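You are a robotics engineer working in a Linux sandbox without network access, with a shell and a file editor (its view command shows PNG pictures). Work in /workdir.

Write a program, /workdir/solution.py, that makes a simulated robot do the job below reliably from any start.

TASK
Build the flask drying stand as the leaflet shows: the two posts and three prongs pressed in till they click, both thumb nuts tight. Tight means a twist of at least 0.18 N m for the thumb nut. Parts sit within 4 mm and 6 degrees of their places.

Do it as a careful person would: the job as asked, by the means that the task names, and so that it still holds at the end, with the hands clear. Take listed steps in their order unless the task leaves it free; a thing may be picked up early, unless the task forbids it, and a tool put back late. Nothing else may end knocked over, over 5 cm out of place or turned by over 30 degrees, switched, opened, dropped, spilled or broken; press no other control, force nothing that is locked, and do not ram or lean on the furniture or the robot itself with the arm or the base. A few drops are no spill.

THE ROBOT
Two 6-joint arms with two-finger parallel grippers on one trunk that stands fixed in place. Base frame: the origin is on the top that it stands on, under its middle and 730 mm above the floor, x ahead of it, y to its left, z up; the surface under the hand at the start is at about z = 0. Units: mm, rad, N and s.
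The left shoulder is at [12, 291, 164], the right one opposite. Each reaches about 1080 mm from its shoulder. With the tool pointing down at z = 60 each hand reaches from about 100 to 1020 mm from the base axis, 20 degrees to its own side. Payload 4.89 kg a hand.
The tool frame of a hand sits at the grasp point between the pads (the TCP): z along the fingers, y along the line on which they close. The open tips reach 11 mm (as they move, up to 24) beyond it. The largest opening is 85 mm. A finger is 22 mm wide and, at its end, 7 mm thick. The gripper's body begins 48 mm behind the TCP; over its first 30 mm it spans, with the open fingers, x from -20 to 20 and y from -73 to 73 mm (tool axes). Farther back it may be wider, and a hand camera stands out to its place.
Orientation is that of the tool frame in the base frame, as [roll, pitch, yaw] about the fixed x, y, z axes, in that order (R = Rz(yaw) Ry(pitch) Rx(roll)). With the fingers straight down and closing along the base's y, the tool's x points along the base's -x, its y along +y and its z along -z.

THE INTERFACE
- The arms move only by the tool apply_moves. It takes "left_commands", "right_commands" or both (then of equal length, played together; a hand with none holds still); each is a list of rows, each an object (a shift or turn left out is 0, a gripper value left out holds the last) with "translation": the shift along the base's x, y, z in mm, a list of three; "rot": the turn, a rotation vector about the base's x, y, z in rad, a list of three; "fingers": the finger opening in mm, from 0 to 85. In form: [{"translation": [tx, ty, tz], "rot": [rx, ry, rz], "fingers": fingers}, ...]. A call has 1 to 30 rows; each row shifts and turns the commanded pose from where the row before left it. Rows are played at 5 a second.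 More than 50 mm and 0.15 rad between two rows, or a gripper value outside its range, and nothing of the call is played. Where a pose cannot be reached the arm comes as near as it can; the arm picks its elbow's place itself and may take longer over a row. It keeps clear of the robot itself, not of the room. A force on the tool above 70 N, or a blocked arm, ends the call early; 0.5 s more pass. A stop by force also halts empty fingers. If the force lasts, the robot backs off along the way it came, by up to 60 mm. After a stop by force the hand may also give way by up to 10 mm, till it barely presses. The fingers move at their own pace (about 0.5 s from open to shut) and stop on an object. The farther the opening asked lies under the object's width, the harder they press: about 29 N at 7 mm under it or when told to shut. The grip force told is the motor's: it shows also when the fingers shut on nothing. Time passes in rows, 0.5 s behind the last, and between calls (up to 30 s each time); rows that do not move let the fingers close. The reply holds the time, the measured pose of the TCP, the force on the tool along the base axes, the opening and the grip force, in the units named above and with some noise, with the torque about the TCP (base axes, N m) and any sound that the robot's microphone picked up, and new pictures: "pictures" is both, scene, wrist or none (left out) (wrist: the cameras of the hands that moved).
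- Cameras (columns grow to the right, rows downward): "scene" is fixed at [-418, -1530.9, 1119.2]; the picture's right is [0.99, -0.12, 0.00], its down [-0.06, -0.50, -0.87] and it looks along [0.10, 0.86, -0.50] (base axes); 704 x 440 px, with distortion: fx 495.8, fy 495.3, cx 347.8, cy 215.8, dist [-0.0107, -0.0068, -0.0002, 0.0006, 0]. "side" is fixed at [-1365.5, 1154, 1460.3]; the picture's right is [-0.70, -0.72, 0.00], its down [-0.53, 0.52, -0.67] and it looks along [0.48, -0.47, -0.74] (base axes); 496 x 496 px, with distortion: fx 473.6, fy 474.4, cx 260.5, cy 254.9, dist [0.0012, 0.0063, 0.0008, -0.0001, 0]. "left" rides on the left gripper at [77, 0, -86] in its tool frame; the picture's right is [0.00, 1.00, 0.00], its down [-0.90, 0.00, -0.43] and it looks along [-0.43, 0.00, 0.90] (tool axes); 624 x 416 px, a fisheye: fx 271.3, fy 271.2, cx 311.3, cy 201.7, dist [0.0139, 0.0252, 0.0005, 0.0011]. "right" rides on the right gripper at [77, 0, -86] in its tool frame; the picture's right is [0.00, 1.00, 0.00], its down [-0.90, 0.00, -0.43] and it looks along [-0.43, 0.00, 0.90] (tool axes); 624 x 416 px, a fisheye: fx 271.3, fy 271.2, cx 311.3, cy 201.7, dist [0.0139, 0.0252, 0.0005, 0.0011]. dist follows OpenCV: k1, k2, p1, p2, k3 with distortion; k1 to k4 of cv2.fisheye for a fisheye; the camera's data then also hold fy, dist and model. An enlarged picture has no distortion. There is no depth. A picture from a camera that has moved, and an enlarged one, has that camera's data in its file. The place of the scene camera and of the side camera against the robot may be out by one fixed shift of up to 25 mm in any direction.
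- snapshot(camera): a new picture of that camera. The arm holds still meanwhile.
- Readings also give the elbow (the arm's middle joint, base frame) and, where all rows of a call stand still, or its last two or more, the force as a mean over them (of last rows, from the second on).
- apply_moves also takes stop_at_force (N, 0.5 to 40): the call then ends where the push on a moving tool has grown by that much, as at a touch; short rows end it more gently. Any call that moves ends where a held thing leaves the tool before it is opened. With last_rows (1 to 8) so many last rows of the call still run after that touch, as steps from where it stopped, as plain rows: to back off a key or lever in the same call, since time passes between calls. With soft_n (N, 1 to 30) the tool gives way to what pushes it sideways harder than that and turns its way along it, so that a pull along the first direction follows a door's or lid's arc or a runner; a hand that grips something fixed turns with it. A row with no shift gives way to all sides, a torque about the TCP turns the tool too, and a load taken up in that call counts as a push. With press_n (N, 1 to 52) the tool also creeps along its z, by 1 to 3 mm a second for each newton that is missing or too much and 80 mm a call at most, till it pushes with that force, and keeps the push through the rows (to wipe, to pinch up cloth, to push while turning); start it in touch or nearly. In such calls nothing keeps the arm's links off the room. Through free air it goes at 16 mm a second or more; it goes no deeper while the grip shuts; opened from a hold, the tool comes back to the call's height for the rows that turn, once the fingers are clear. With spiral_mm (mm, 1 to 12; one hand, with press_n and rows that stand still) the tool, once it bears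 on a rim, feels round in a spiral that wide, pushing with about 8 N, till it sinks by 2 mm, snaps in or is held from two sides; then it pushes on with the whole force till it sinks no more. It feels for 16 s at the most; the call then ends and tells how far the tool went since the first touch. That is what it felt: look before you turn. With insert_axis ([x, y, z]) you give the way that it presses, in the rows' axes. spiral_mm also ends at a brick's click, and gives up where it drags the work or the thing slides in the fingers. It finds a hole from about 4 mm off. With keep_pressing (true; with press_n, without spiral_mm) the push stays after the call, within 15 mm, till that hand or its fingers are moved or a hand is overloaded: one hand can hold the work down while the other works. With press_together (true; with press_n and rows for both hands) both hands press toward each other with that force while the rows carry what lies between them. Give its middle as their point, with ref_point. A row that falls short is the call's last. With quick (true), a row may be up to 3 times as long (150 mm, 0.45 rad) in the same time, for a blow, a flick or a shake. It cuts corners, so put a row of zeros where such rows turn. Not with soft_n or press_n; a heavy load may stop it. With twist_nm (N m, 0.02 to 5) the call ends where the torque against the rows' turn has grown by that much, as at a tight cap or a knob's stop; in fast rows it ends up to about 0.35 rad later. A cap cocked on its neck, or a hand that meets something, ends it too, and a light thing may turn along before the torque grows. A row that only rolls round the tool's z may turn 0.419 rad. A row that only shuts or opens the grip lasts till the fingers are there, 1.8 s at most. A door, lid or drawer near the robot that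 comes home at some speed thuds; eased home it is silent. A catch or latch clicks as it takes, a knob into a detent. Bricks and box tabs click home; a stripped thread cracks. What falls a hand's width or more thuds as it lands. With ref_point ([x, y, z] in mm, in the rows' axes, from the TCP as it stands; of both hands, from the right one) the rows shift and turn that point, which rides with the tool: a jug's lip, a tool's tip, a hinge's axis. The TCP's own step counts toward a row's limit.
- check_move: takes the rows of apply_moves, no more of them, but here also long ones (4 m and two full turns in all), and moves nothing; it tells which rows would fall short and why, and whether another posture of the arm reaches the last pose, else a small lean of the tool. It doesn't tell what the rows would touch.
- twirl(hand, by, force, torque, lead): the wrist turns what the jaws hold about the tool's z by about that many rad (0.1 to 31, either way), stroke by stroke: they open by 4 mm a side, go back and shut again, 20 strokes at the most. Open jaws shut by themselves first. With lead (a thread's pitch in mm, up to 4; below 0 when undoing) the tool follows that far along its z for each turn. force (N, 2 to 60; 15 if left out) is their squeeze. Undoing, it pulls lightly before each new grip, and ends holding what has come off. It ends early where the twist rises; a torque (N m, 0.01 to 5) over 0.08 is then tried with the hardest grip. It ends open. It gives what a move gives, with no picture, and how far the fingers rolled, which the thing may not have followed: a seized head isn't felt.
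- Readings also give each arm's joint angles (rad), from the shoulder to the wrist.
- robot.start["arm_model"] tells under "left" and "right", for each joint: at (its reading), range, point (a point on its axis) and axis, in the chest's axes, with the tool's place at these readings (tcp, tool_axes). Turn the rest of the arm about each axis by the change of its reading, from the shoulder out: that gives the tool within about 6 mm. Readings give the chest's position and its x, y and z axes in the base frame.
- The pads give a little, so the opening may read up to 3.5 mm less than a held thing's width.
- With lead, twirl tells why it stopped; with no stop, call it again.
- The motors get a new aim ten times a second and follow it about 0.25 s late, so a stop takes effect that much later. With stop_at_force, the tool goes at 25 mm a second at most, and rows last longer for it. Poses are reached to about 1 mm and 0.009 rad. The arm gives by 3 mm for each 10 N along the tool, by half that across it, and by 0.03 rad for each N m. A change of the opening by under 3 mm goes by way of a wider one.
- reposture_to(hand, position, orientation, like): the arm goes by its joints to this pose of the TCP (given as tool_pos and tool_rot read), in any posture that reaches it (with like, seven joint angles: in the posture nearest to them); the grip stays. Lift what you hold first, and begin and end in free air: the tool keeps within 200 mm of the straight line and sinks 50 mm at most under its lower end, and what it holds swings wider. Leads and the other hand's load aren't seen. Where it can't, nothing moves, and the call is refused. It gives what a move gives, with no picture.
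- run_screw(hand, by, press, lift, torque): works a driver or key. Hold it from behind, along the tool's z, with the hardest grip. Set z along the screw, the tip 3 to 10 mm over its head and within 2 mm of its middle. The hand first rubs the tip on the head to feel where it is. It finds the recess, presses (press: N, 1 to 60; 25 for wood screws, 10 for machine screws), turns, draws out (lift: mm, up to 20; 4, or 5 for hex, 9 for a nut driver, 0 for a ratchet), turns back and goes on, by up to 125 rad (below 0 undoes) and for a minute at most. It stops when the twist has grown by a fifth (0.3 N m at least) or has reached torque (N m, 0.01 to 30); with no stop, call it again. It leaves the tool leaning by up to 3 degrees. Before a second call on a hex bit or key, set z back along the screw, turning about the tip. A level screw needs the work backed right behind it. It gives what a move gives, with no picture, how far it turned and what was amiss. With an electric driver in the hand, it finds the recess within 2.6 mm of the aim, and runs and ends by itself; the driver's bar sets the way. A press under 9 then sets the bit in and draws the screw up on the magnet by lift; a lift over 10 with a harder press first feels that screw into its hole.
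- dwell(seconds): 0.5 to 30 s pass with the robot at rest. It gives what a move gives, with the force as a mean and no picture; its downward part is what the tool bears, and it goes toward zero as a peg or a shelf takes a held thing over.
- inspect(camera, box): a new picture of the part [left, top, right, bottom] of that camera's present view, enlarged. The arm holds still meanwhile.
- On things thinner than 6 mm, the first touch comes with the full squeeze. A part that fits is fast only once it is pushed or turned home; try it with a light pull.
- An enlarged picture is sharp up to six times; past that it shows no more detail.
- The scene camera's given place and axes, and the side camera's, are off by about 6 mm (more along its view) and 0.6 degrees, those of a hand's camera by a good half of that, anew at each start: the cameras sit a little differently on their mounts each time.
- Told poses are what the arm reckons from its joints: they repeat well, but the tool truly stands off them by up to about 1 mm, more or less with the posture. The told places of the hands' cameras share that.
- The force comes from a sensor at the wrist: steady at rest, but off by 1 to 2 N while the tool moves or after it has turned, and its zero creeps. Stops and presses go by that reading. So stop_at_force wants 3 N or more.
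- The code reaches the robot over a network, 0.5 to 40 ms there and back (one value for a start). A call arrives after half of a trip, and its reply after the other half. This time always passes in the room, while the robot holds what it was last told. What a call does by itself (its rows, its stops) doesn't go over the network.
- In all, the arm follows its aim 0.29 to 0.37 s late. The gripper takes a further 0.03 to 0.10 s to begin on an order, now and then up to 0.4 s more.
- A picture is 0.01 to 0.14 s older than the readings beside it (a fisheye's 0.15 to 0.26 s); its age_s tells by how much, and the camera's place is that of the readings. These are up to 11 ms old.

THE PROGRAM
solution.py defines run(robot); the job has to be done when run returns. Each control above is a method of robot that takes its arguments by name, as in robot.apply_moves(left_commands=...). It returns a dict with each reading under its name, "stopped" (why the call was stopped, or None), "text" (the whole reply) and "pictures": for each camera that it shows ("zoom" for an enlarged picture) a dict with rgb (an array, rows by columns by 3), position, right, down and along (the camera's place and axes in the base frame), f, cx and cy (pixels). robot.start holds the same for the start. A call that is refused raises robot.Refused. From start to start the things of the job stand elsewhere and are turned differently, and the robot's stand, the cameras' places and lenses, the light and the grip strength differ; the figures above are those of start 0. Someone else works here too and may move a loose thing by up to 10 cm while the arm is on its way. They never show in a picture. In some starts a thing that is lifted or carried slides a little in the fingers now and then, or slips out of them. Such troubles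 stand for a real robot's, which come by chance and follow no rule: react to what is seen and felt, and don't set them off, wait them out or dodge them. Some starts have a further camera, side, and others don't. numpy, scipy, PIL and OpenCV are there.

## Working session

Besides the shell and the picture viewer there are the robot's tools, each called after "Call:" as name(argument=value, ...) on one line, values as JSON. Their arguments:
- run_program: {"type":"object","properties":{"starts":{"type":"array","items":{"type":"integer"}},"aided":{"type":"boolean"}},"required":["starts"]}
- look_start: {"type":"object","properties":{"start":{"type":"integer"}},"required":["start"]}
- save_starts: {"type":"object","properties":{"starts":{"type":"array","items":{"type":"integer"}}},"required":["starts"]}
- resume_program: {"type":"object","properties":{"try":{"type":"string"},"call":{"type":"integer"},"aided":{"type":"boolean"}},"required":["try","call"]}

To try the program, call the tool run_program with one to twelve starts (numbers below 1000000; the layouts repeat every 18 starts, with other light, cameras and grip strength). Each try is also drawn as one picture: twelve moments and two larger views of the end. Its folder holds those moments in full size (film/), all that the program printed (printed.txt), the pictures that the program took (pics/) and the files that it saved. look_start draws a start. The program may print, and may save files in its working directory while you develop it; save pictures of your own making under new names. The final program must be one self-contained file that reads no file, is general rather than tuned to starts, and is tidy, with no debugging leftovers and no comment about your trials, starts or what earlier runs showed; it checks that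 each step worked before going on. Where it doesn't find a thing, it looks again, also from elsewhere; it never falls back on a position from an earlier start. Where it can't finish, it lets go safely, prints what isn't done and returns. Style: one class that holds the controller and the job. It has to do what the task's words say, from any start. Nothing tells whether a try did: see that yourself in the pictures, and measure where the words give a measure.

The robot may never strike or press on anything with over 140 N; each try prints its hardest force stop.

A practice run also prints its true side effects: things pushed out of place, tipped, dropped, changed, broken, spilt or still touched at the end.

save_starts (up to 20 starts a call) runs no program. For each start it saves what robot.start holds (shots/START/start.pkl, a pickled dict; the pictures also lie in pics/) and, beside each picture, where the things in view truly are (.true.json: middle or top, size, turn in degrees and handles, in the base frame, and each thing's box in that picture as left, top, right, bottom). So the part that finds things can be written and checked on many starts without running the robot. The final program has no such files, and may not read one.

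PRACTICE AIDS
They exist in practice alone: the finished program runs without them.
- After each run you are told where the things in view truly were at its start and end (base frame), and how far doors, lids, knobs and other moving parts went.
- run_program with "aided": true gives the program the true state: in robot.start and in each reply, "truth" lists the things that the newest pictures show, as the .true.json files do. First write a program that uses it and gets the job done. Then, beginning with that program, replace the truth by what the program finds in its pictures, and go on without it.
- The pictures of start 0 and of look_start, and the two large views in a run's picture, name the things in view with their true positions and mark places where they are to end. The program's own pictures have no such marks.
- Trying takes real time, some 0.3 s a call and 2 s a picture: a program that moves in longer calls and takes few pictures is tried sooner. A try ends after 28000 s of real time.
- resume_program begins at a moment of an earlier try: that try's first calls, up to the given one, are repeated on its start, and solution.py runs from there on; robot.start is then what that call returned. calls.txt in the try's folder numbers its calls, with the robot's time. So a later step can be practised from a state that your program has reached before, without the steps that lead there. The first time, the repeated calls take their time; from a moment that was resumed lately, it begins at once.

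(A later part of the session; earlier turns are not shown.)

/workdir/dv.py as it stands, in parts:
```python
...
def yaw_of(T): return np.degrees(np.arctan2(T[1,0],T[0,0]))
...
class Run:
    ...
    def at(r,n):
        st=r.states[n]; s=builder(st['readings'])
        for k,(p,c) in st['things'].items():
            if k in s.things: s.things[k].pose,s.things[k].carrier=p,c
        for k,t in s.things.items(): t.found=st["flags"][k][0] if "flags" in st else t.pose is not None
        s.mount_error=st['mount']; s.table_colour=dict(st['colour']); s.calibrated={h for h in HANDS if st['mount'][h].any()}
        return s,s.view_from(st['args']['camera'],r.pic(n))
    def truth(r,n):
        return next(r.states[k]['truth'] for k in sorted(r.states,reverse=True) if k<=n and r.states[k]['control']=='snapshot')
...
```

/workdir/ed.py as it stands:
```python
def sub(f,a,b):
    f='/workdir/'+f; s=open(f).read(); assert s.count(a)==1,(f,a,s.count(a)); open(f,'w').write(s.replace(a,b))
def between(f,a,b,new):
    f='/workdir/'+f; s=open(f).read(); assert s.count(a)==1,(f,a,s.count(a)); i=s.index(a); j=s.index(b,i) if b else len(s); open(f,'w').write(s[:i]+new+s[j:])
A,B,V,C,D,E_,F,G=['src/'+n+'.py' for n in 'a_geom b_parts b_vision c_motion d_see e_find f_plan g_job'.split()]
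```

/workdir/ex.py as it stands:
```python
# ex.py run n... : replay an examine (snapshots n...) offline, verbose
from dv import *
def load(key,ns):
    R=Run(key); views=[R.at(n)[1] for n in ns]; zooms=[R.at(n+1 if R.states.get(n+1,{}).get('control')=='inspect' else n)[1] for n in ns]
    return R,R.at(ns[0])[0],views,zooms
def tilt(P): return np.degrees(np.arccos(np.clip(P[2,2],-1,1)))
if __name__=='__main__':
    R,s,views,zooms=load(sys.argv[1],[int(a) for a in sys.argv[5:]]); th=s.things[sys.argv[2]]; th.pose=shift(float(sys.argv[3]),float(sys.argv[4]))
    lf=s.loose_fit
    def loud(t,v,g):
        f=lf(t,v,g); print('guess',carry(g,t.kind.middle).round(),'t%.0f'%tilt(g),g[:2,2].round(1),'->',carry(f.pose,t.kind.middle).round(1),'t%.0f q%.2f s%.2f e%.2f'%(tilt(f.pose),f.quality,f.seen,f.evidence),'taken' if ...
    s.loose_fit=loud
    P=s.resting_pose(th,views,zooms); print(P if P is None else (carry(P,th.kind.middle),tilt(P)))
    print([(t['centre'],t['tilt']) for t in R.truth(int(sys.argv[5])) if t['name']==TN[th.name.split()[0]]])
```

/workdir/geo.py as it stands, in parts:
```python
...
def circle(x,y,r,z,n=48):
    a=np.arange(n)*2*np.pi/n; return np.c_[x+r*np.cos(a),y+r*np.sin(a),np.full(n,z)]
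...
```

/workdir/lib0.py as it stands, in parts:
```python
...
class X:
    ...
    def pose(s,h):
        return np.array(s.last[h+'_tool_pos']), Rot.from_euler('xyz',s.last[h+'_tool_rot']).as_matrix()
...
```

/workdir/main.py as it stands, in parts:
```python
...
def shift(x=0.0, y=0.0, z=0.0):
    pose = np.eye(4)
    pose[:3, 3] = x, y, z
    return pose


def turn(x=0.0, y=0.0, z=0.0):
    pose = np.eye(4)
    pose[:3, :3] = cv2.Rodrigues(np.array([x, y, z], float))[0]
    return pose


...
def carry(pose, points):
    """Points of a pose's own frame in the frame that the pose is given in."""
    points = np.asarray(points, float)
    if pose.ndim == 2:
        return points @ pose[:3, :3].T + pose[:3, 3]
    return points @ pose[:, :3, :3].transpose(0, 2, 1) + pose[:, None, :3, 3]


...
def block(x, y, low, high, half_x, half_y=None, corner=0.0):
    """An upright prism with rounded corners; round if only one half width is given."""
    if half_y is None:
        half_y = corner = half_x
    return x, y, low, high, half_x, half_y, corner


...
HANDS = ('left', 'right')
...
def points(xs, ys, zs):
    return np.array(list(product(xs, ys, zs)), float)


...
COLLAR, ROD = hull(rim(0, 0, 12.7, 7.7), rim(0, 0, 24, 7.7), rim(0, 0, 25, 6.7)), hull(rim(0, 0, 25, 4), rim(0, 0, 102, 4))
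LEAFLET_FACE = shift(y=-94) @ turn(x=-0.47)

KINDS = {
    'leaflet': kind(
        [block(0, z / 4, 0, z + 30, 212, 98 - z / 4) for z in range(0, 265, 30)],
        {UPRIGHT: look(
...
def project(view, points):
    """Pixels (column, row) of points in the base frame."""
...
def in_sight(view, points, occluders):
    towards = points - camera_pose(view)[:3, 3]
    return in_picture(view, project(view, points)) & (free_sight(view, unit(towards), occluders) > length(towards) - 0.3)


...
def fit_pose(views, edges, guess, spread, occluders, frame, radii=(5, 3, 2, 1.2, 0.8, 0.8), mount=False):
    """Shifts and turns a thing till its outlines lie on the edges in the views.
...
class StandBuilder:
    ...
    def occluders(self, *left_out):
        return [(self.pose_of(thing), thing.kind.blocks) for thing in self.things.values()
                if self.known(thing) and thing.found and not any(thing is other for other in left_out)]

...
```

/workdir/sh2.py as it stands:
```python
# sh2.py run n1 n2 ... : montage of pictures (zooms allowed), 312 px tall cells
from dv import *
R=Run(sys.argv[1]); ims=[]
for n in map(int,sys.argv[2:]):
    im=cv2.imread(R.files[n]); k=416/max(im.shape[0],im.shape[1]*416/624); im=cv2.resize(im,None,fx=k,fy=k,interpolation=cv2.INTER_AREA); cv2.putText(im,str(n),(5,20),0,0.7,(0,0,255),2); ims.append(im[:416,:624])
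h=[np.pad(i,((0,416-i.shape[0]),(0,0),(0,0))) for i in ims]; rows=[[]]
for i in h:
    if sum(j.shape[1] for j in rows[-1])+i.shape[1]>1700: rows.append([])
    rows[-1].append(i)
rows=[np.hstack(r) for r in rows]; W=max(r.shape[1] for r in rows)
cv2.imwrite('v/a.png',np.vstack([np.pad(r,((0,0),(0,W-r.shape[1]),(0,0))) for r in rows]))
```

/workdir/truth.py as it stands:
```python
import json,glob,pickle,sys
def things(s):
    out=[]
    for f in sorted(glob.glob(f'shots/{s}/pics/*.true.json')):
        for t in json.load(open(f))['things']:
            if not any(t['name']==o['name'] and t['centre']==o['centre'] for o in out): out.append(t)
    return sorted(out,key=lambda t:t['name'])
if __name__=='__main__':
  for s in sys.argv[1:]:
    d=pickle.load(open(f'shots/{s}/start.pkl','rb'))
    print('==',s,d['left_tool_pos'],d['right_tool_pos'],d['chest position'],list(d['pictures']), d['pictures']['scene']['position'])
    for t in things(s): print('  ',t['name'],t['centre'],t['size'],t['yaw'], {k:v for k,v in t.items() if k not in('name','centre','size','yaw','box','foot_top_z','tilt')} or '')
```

View /workdir/v/a.png

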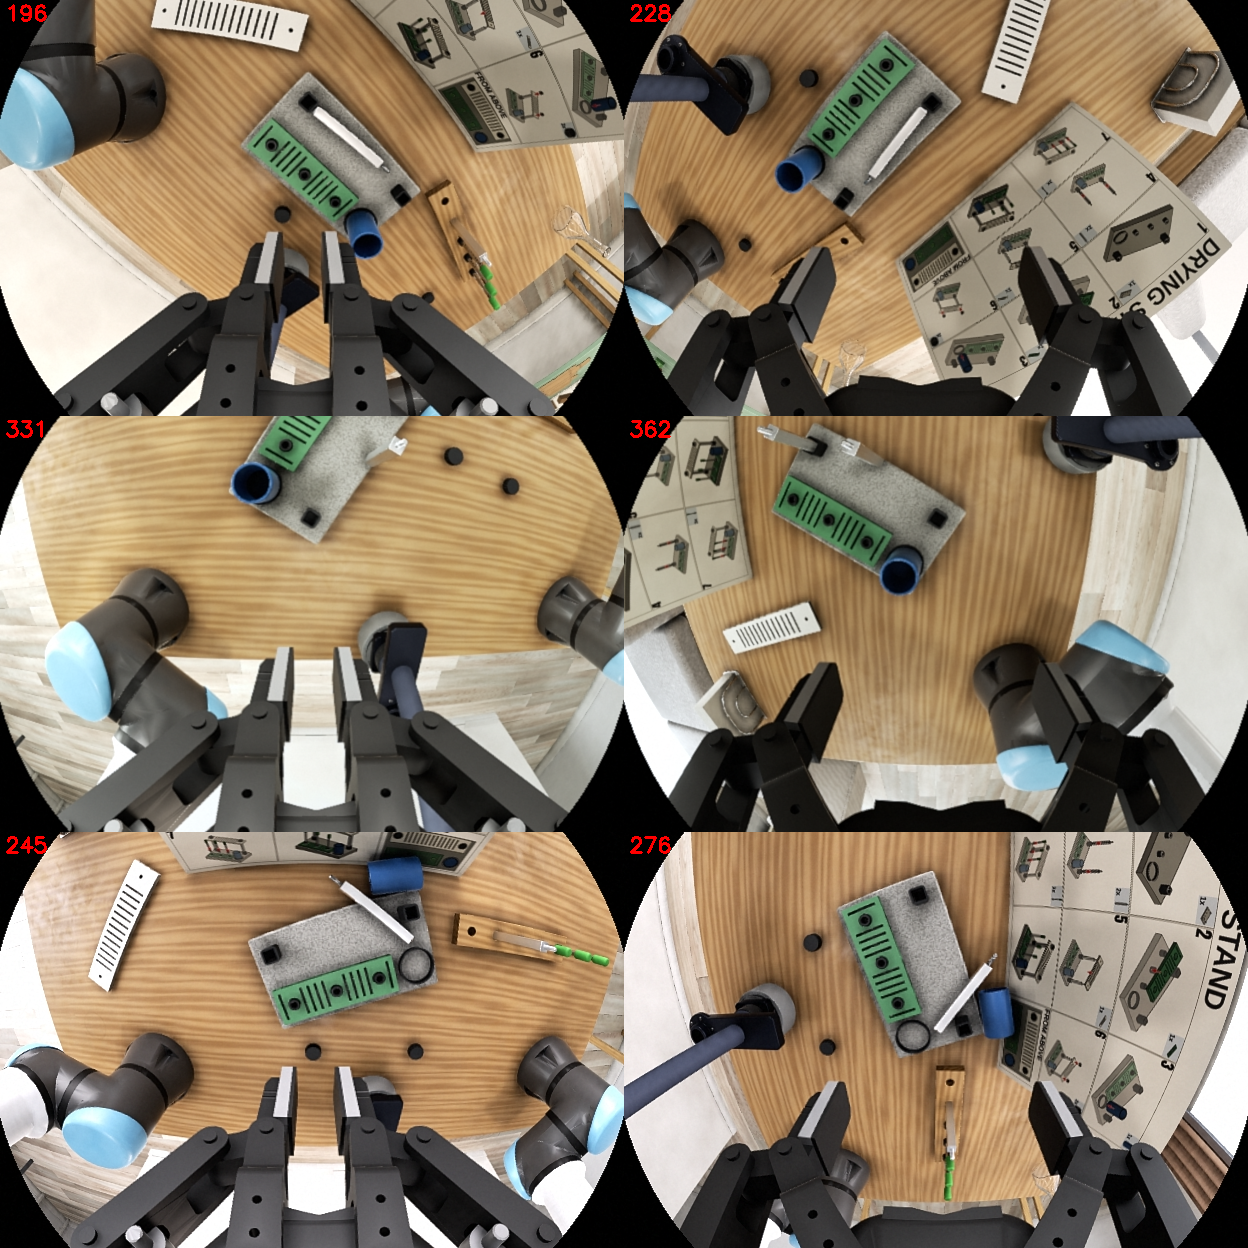

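```bash
cd /workdir && grep -n -E "snapshot|inspect" runs/022_start72/log.txt | awk -F'#' '{split($2,a," "); if(a[1]>=507&&a[1]<=517) print $2}'; python3 ex.py 022_start72 "nut 2" 457 -7 507 510 513 516; grep -n -E "snapshot" runs/022_start76/log.txt | awk -F'#' '{split($2,a," "); if(a[1]>=357&&a[1]<=368) print $2}'; python3 ex.py 022_start76 "nut 1" 416 -370 358 361 364 367;  grep -n -E "snapshot" runs/022_start67/log.txt | awk -F'#' '{split($2,a," "); if(a[1]>=554&&a[1]<=568) print $2}'
```

```text
507 snapshot right  
508 inspect right [275, 139, 354, 218] 
510 snapshot right  
511 inspect right [275, 140, 354, 219] 
513 snapshot right  
514 inspect right [275, 140, 354, 219] 
516 snapshot right  
517 inspect right [275, 139, 354, 218] 
guess [462. -19.  47.] t0 [0. 0.] -> [458.5 -16.1  43.5] t0 q0.13 s0.58 e-0.28 
guess [464. -20.  33.] t0 [0. 0.] -> [466.6 -16.1  41.2] t0 q0.11 s0.67 e-0.34 
guess [456. -38.  33.] t0 [0. 0.] -> [455.8 -36.4  30.2] t0 q0.13 s0.65 e-0.32 
guess [462. -23.  61.] t0 [0. 0.] -> [462.6 -24.6  57.5] t0 q0.10 s0.70 e-0.37 
guess [451. -38.  26.] t90 [-1.   0.3] -> [450.1 -30.1  23.9] t90 q0.05 s0.62 e-0.71 
guess [463. -19.  66.] t90 [-1.   0.1] -> [461.2 -15.2  61.7] t90 q0.13 s0.71 e-0.70 
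guess [460. -31.  52.] t90 [-1.   0.1] -> [460.4 -28.7  52.9] t90 q0.09 s0.68 e-0.73 
guess [451. -43.  14.] t90 [-1. -0.] -> [450.1 -43.9  18.7] t90 q0.11 s0.71 e-0.73 
guess [451. -38.  26.] t90 [ 1.  -0.3] -> [449.4 -36.5  24.9] t90 q0.11 s0.65 e-0.67 
guess [463. -19.  66.] t90 [ 1.  -0.1] -> [461.2 -20.5  64.5] t90 q0.18 s0.59 e-0.52 
guess [460. -31.  52.] t90 [ 1.  -0.1] -> [458.5 -30.7  52.5] t90 q0.15 s0.61 e-0.58 
guess [451. -43.  14.] t90 [1. 0.] -> [447.8 -41.4   9.7] t90 q0.10 s0.57 e-0.60 
guess [462. -18.  47.] t180 [0. 0.] -> [459.2 -16.9  45.7] t180 q0.11 s0.54 e-0.31 
guess [465. -16.  33.] t180 [0. 0.] -> [463.6 -11.   31.8] t180 q0.29 s0.54 e-0.13 
guess [459. -32.  33.] t180 [0. 0.] -> [455.9 -30.5  34.4] t180 q0.07 s0.56 e-0.38 
guess [462. -20.  61.] t180 [0. 0.] -> [461.3 -20.2  58. ] t180 q0.11 s0.64 e-0.36 
None
[([205.0, -104.0, 14.0], 90), ([457.0, -5.0, 9.0], 180)]
358 snapshot right  
361 snapshot right  
364 snapshot right  
367 snapshot right  
guess [ 422. -384.    9.] t0 [0. 0.] -> [ 422.9 -379.8   11.8] t0 q0.29 s0.82 e-0.28 
guess [ 423. -381.   21.] t0 [0. 0.] -> [ 422.8 -380.7   13. ] t0 q0.33 s0.84 e-0.26 
guess [ 422. -375.   33.] t0 [0. 0.] -> [ 422.4 -376.2   17.4] t0 q0.22 s0.83 e-0.33 
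guess [ 419. -360.   21.] t0 [0. 0.] -> [ 418.2 -361.8   16.1] t0 q0.07 s0.78 e-0.43 
guess [ 422. -381.   14.] t90 [-0.9 -0.3] -> [ 421.  -380.2    9.9] t90 q0.08 s0.95 e-1.02 
guess [ 422. -380.   26.] t90 [ 0.7 -0.7] -> [ 420.6 -379.9   25.6] t90 q0.11 s0.95 e-0.99 
guess [ 422. -368.   38.] t90 [-1.  -0.3] -> [ 422.5 -370.7   31.8] t90 q0.11 s0.88 e-0.90 
guess [ 418. -358.   26.] t90 [-0.7  0.7] -> [ 418.1 -356.    23. ] t90 q0.07 s0.79 e-0.87 
guess [ 422. -381.   14.] t90 [0.9 0.3] -> [ 420.8 -380.6   15.4] t90 q0.13 s0.95 e-0.94 
guess [ 422. -380.   26.] t90 [-0.7  0.7] -> [ 424.  -376.9   19.4] t90 q0.16 s0.89 e-0.83 
guess [ 422. -368.   38.] t90 [1.  0.3] -> [ 421.7 -367.5   45.4] t90 q0.08 s0.91 e-1.02 
guess [ 418. -358.   26.] t90 [ 0.7 -0.7] -> [ 416.7 -358.9   23.7] t90 q0.02 s0.79 e-0.94 
guess [ 422. -384.    9.] t180 [0. 0.] -> [ 422.9 -380.7   16.7] t180 q0.16 s0.92 e-0.38 
guess [ 422. -382.   21.] t180 [0. 0.] -> [ 422.9 -380.6   17.1] t180 q0.17 s0.92 e-0.37 
guess [ 421. -367.   21.] t180 [0. 0.] -> [ 421.4 -369.8   25.3] t180 q0.04 s0.83 e-0.57 
guess [ 422. -378.   33.] t180 [0. 0.] -> [ 421.8 -379.1   34.9] t180 q0.13 s0.97 e-0.49 
None
[([421.0, -376.0, 14.0], 90), ([399.0, -58.0, 9.0], 0)]
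556 snapshot left  
559 snapshot left  
562 snapshot left  
565 snapshot left  
```

```bash
cd /workdir && python3 sh2.py 022_start72 507 508 511 514 517 && cp v/a.png v/b.png && python3 sh2.py 022_start76 358 359 362 365 368 && cp v/a.png v/c.png && python3 sh2.py 022_start67 556 557 560 563 566 && python3 -c "
import cv2,numpy as np
ims=[cv2.imread('v/%s.png'%k) for k in 'bca']; W=max(i.shape[1] for i in ims)
ims=[np.hstack([i[:416],i[416:832,:832]]) for i in ims]
cv2.imwrite('v/a.png',cv2.resize(np.vstack(ims),None,fx=0.66,fy=0.66,interpolation=cv2.INTER_AREA))"
```

```text
(no output)
```

View /workdir/v/a.png

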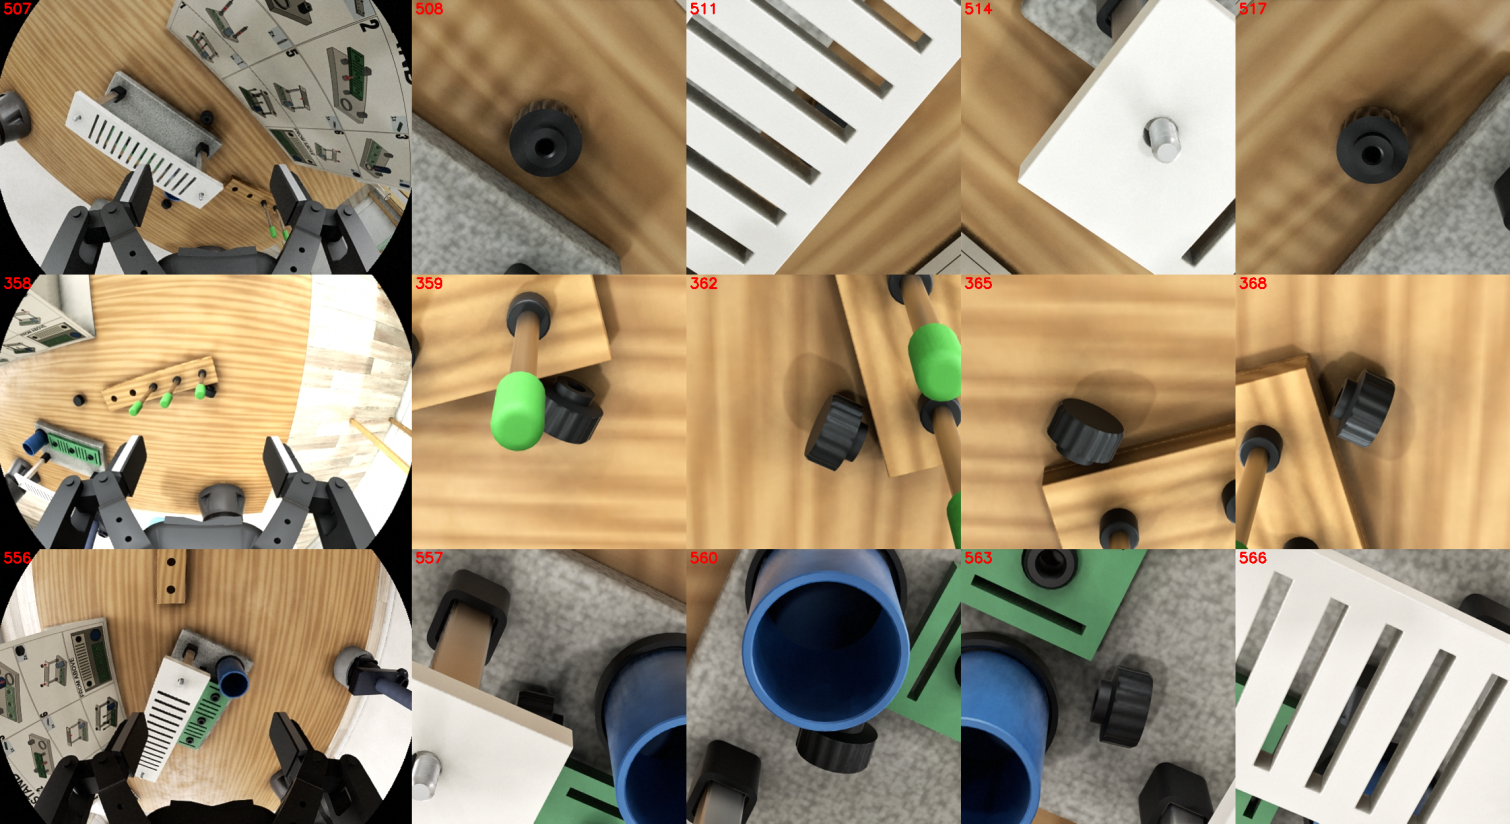

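```bash
cd /workdir && for d in runs/022_* runs/020_*; do grep -A3 "> spot leaflet" $d/log.txt | grep "< spot True" | head -1 | sed -E 's/.*yaw ([-0-9.]+) tilt.*TRUE d/\1/' | cut -c1-70; done | paste - - ; python3 - <<'E'
from dv import *
R=Run('022_start77'); print([t for t in R.truth(245) if 'leaf' in t['name']])
s,v=R.at(245); print(s.things['leaflet'].pose)
ims=[]
for key,n in (('022_start77',245),('022_start77',276),('022_start68',136),('022_start68',319)):
    R=Run(key); s,v=R.at(n); t=[t for t in R.truth(n) if 'leaf' in t['name']][0]
    P=shift(*t['centre'][:2])@turn(z=np.radians(t['yaw']))
    im=cv2.resize(cv2.imread(R.files[n]),None,fx=3,fy=3,interpolation=cv2.INTER_CUBIC)
    pts=np.vstack([points(np.linspace(-212,212,40),[0],[0]),points([-212,212],[0],np.linspace(0,297,30))])
    px=project(v,carry(P@LEAFLET_FACE,pts))
    for u in px*3+1: cv2.circle(im,(int(u[0]),int(u[1])),1,(255,0,255),-1)
    c=(np.median(px[:40],axis=0)*3).astype(int); x0=np.clip(c[0]-450,0,1872-900); y0=np.clip(c[1]-330,0,1248-660); ims.append(im[y0:y0+660,x0:x0+900])
cv2.imwrite('v/a.png',np.vstack([np.hstack(ims[:2]),np.hstack(ims[2:])]))
E
```

```text
-88.9 [-0.3  3.6  2. ] yaw -89.0 tilt 0 	-90.2 [ 2.  -4.8  2. ] yaw -90.0 tilt 0 
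-82.3 [-7.   4.9  2. ] yaw -82.0 tilt 0 	-89.1 [ 0.9 -2.5  2. ] yaw -89.0 tilt 0 
< spot True at [611.4 -84.6 135. ] yaw -95.6 tilt 0.0 	-91.1 [ 4.8 -6.3  2. ] yaw -89.0 tilt 0 
-91.5 [-2.4 -1.7  2. ] yaw -90.0 tilt 0 	-89.2 [-0.9  5.2  2. ] yaw -89.0 tilt 0 
-92.7 [2.5 5.5 2. ] yaw -91.0 tilt 0 	-91.3 [-2.2  4.4  2. ] yaw -91.0 tilt 0 
-86.4 [ 1.8 -4.4  2. ] yaw -86.0 tilt 0 	-91.3 [-4.5  4.9  2. ] yaw -90.0 tilt 0 
-90.9 [ 1.6 -3.1  2. ] yaw -90.0 tilt 0 	-89.2 [ 7.2 -4.3  2. ] yaw -89.0 tilt 0 
-91.1 [-0.3  2.9  2. ] yaw -91.0 tilt 0 	-91.1 [-1.8  0.7  2. ] yaw -91.0 tilt 0 
-86.6 [-0.1  1.   2. ] yaw -86.0 tilt 0 	-88.9 [4.9 7.1 2. ] yaw -90.0 tilt 0 
< spot True at [ 637.3 -103.2  135. ] yaw -94.3 tilt 0.0 	< spot True at [572.5 106.6 135. ] yaw -87.1 tilt 0.0 
-94.9 [2.4 0.7 2. ] yaw -94.0 tilt 0 	-90.2 [1.4 0.7 2. ] yaw -90.0 tilt 0 
-82.5 [1.6 2.1 2. ] yaw -82.0 tilt 0 	< spot True at [ 574.8 -189.2  135. ] yaw -81.0 tilt 0.0 
[{'name': 'drying stand leaflet', 'centre': [503.0, 97.0, 133.0], 'size': [420.0, 193.0, 265.0], 'yaw': -90.0, 'tilt': 0, 'foot_top_z': [0.0, 265.0]}]
[[ -0.02   1.     0.   498.47]
 [ -1.    -0.02   0.   101.94]
 [  0.     0.     1.     0.  ]
 [  0.     0.     0.     1.  ]]
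```

View /workdir/v/a.png

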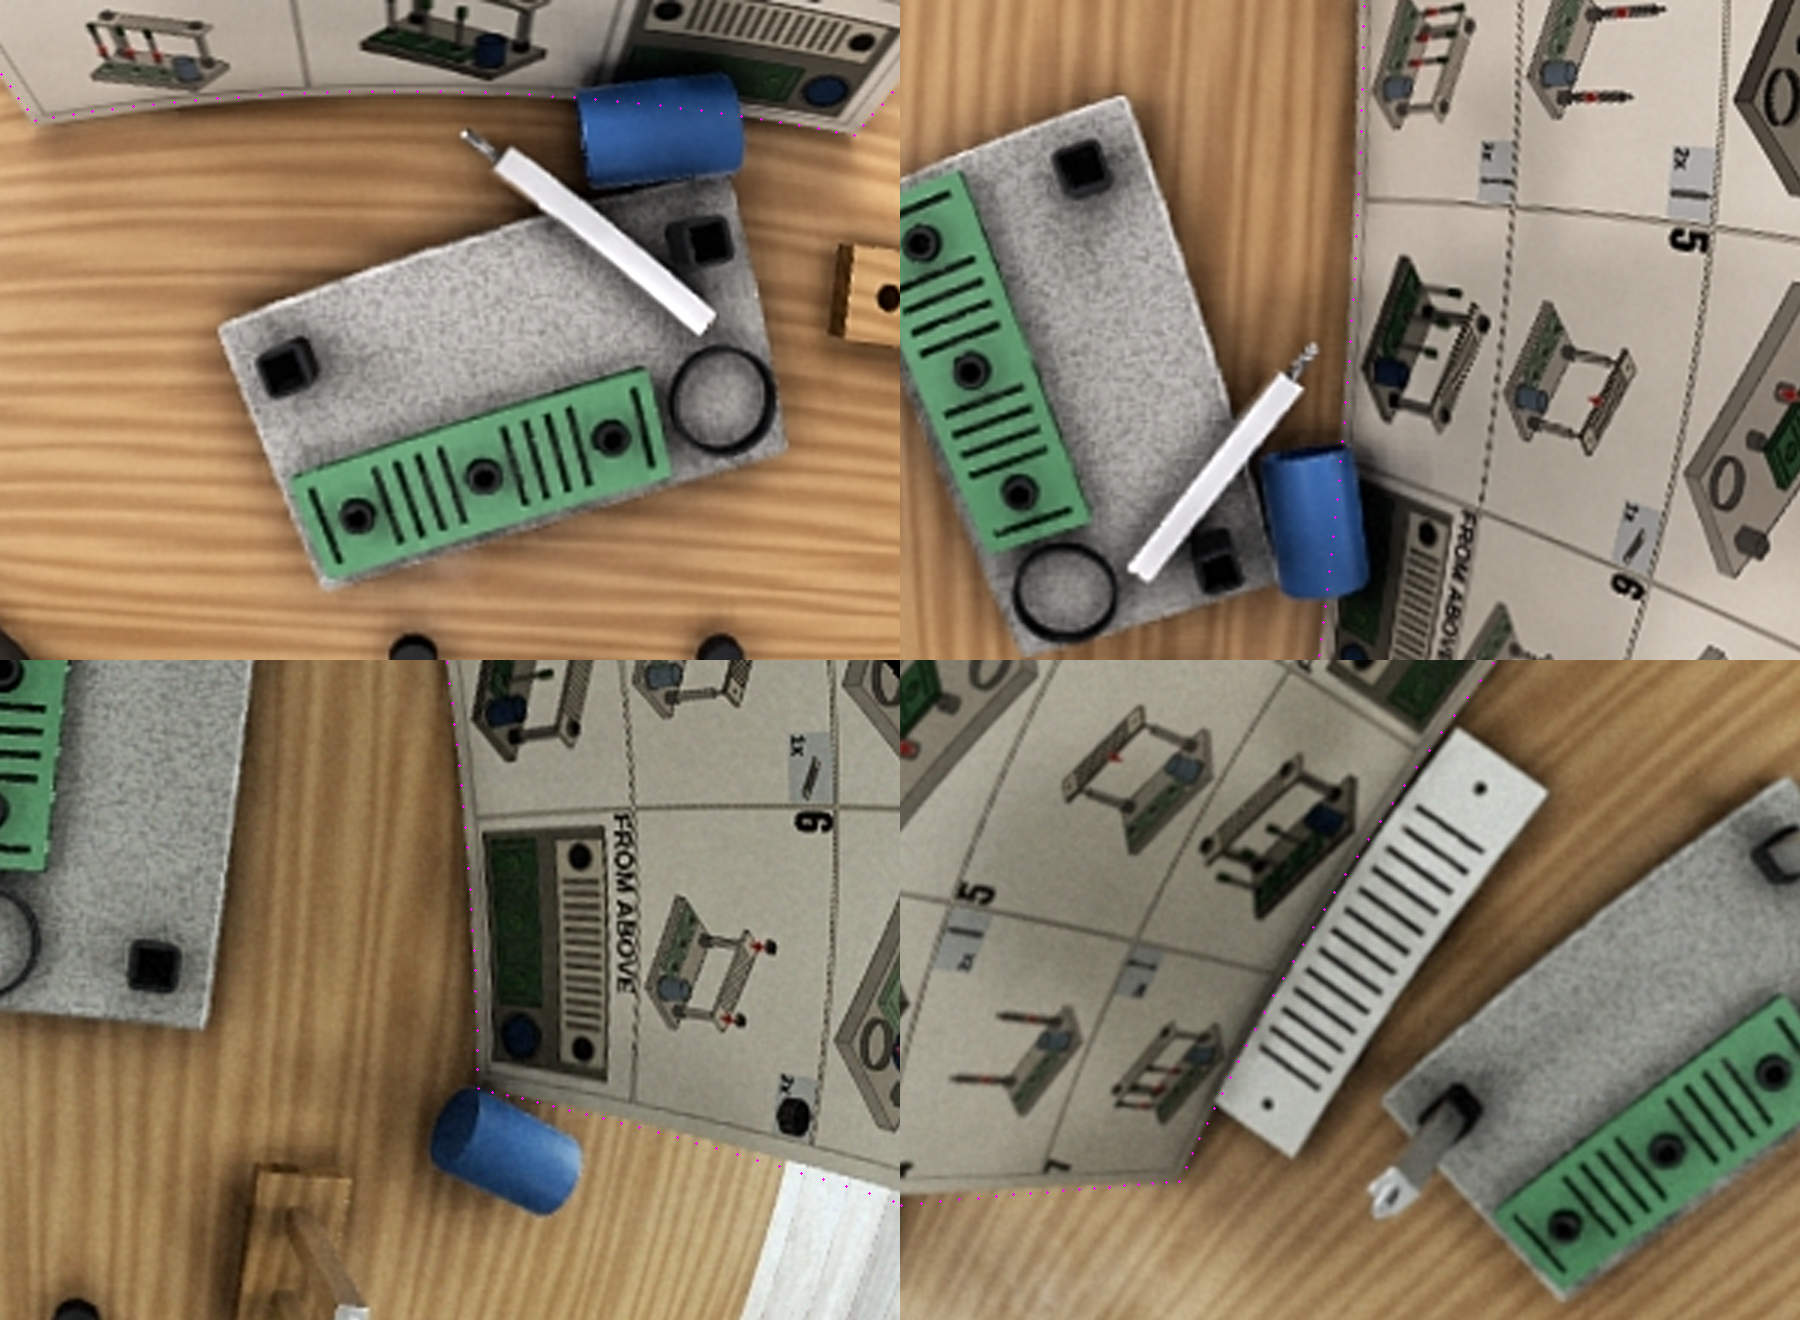

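```bash
cd /workdir && cat > br.py <<'E'
from dv import *
rows=[]
for d in sorted(glob.glob('runs/022_*')):
    R=Run(d[5:]); k=0; out=[]
    for n in sorted(R.files):
        st=R.states[n]
        if st['control']!='snapshot' or not st.get('truth'): continue
        ps=[t for t in st['truth'] if t['name']=='square post' and 85<t['tilt']<95 and t['centre'][2]<35]
        if not ps or st['things']['base'][0] is None: continue
        k+=1
        if k%5!=1 or len(out)>9: continue
        s,v=R.at(n); t=ps[0]; c=np.array(t['centre'])+[0,0,7]
        if any(th.carrier in HANDS for th in s.things.values()): continue
        occ=s.occluders(s.things['post 1'],s.things['post 2'])
        if not in_sight(v,c[None],occ)[0]: continue
        px=project(v,c).round().astype(int); lg=np.log(v.image); a=lg[px[1],px[0]]
        bp=carry(s.things['base'].pose,points(range(-70,71,10),range(5,70,8),[24.2])); ok=in_sight(v,bp,occ)
        if ok.sum()<20: continue
        q=project(v,bp[ok]).round().astype(int); b=np.percentile(lg[q[:,1],q[:,0],2],[50,80])
        out.append('%.2f/%.2f(%.2f)'%(a[2],b[0],b[1]))
    print(d[-2:],*out)
E
python3 br.py
```

```text
66 0.53/0.03(0.17) 0.52/0.01(0.17) 0.49/0.05(0.17) 0.50/-0.01(0.11) 0.70/0.04(0.15) 0.71/0.08(0.20) 0.44/-0.03(0.10) 0.38/0.05(0.20) 0.61/0.04(0.17) 0.63/0.06(0.14)
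67
68
69
70 0.33/0.25(0.27) 0.28/0.13(0.15) 0.33/0.24(0.27) 0.31/0.21(0.24) 0.50/0.29(0.31) 0.39/0.25(0.27)
71 0.51/0.19(0.24) 0.69/0.26(0.30) 0.47/0.15(0.18) 0.38/0.31(0.36)
72
73
74
75 0.44/0.20(0.22) 0.51/0.23(0.27) 0.48/0.22(0.23) 0.52/0.23(0.25)
76
77 0.43/0.15(0.22) 0.45/0.08(0.15) 0.57/0.20(0.25) 0.53/0.11(0.15) 0.62/0.15(0.21) 0.67/0.11(0.16) 0.83/0.22(0.27) 0.54/0.14(0.19) 0.58/0.06(0.15) 0.39/0.08(0.16)
```

```bash
cd /workdir && cp -r src src_v4 && python3 - <<'E'
from ed import *
sub(B,"LEAFLET_FACE = shift(y=-94) @ turn(x=-0.47)\n","""LEAFLET_FACE = shift(y=-96.5) @ turn(x=-0.468)
LEAFLET_EDGES = [(carry(LEAFLET_FACE, points([-210, 210], [0], [0.5, 297])), 'cool')]
LEAFLET_STEPS = [0, 5, 11, 18, 28, 42, 60, 80, 100, 125, 150, 175, 200, 230, 266]
""")
sub(B,"[block(0, z / 4, 0, z + 30, 212, 98 - z / 4) for z in range(0, 265, 30)],","[block(0, low / 4, 0, high, 211, 96.5 - low / 4) for low, high in zip(LEAFLET_STEPS, LEAFLET_STEPS[1:])],")
E
cat > lf.py <<'E'
from dv import *
for d in sorted(glob.glob('runs/022_*')):
    R=Run(d[5:]); L=open(R.dir+'/log.txt').read()
    blocks=re.findall(r'> calibrate (\w+)\n(.*?)mount',L,re.S); out=[]
    for hand,txt in blocks:
        ns=[int(x) for x in re.findall(r'#(\d+) snapshot',txt)]
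        last=[k for k in sorted(R.states) if k>ns[-1]+2][0]; views=[]
        for n in ns:
            s,v=R.at(n); v.error=R.states[last]['mount'][hand]; views.append(v)
        lf=s.things['leaflet']; tr=[t for n in sorted(R.states) for t in (R.states[n].get('truth') or []) if 'leaflet' in t['name']][0]
        t0=time.time(); f=fit_pose(views,LEAFLET_EDGES,lf.pose,[10,10,0.3,0.003,0.003,0.04],s.occluders(lf),lf.pose,radii=(12,8,5,3,2,1.5))
        out.append('%s %.1f q%.2f s%.2f st%.1f'%((f.pose[:2,3]-tr['centre'][:2]).round(1),yaw_of(f.pose)-tr['yaw'],f.quality,f.seen,f.strain))
    print(d[-2:],*out,'%.1fs'%(time.time()-t0))
E
python3 lf.py
```

```text
66 [ 1.1 -0.2] 0.4 q0.82 s0.34 st0.1 [ 2.1 -1.9] 0.0 q0.78 s0.41 st0.1 0.2s
67 [-0.3 -0.9] 0.5 q0.74 s0.38 st0.1 [ 0.3 -1.9] 0.5 q0.78 s0.38 st0.1 0.2s
68 [ 0.8 -0.7] -0.3 q0.81 s0.35 st0.1 [1.3 0.8] -0.1 q0.78 s0.38 st0.2 0.2s
69 [2.  0.6] -0.1 q0.74 s0.26 st0.0 [2.7 0.2] -0.1 q0.73 s0.35 st0.0 0.2s
70 [1.2 1. ] -0.3 q0.76 s0.33 st0.0 [ 1. -0.] -0.4 q0.83 s0.28 st0.1 0.2s
71 [0.8 0.1] -0.4 q0.86 s0.29 st0.0 [ 0.8 -0. ] -0.4 q0.85 s0.29 st0.1 0.2s
72 [ 0.5 -1.1] 0.1 q0.74 s0.36 st0.1 [-0.3 -0.1] 0.1 q0.81 s0.37 st0.1 0.2s
73 [0.5 0.4] 0.3 q0.80 s0.36 st0.1 [0.1 0.2] 0.3 q0.82 s0.36 st0.1 0.2s
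74 [ 0.6 -0.6] -0.4 q0.80 s0.37 st0.1 [-0.3  0.9] -0.5 q0.83 s0.36 st0.0 0.2s
75 [ 3.  -1.6] -0.0 q0.80 s0.26 st0.0 [ 2.4 -1.4] -0.4 q0.79 s0.25 st0.0 0.2s
76 [ 1.3 -3.8] -0.9 q0.84 s0.26 st0.0 [ 2.9 -1.6] -0.6 q0.74 s0.32 st0.0 0.3s
77 [-0.2 -1.8] 0.2 q0.76 s0.36 st0.2 [ 0.7 -0.3] 0.4 q0.77 s0.39 st0.3 0.2s
```

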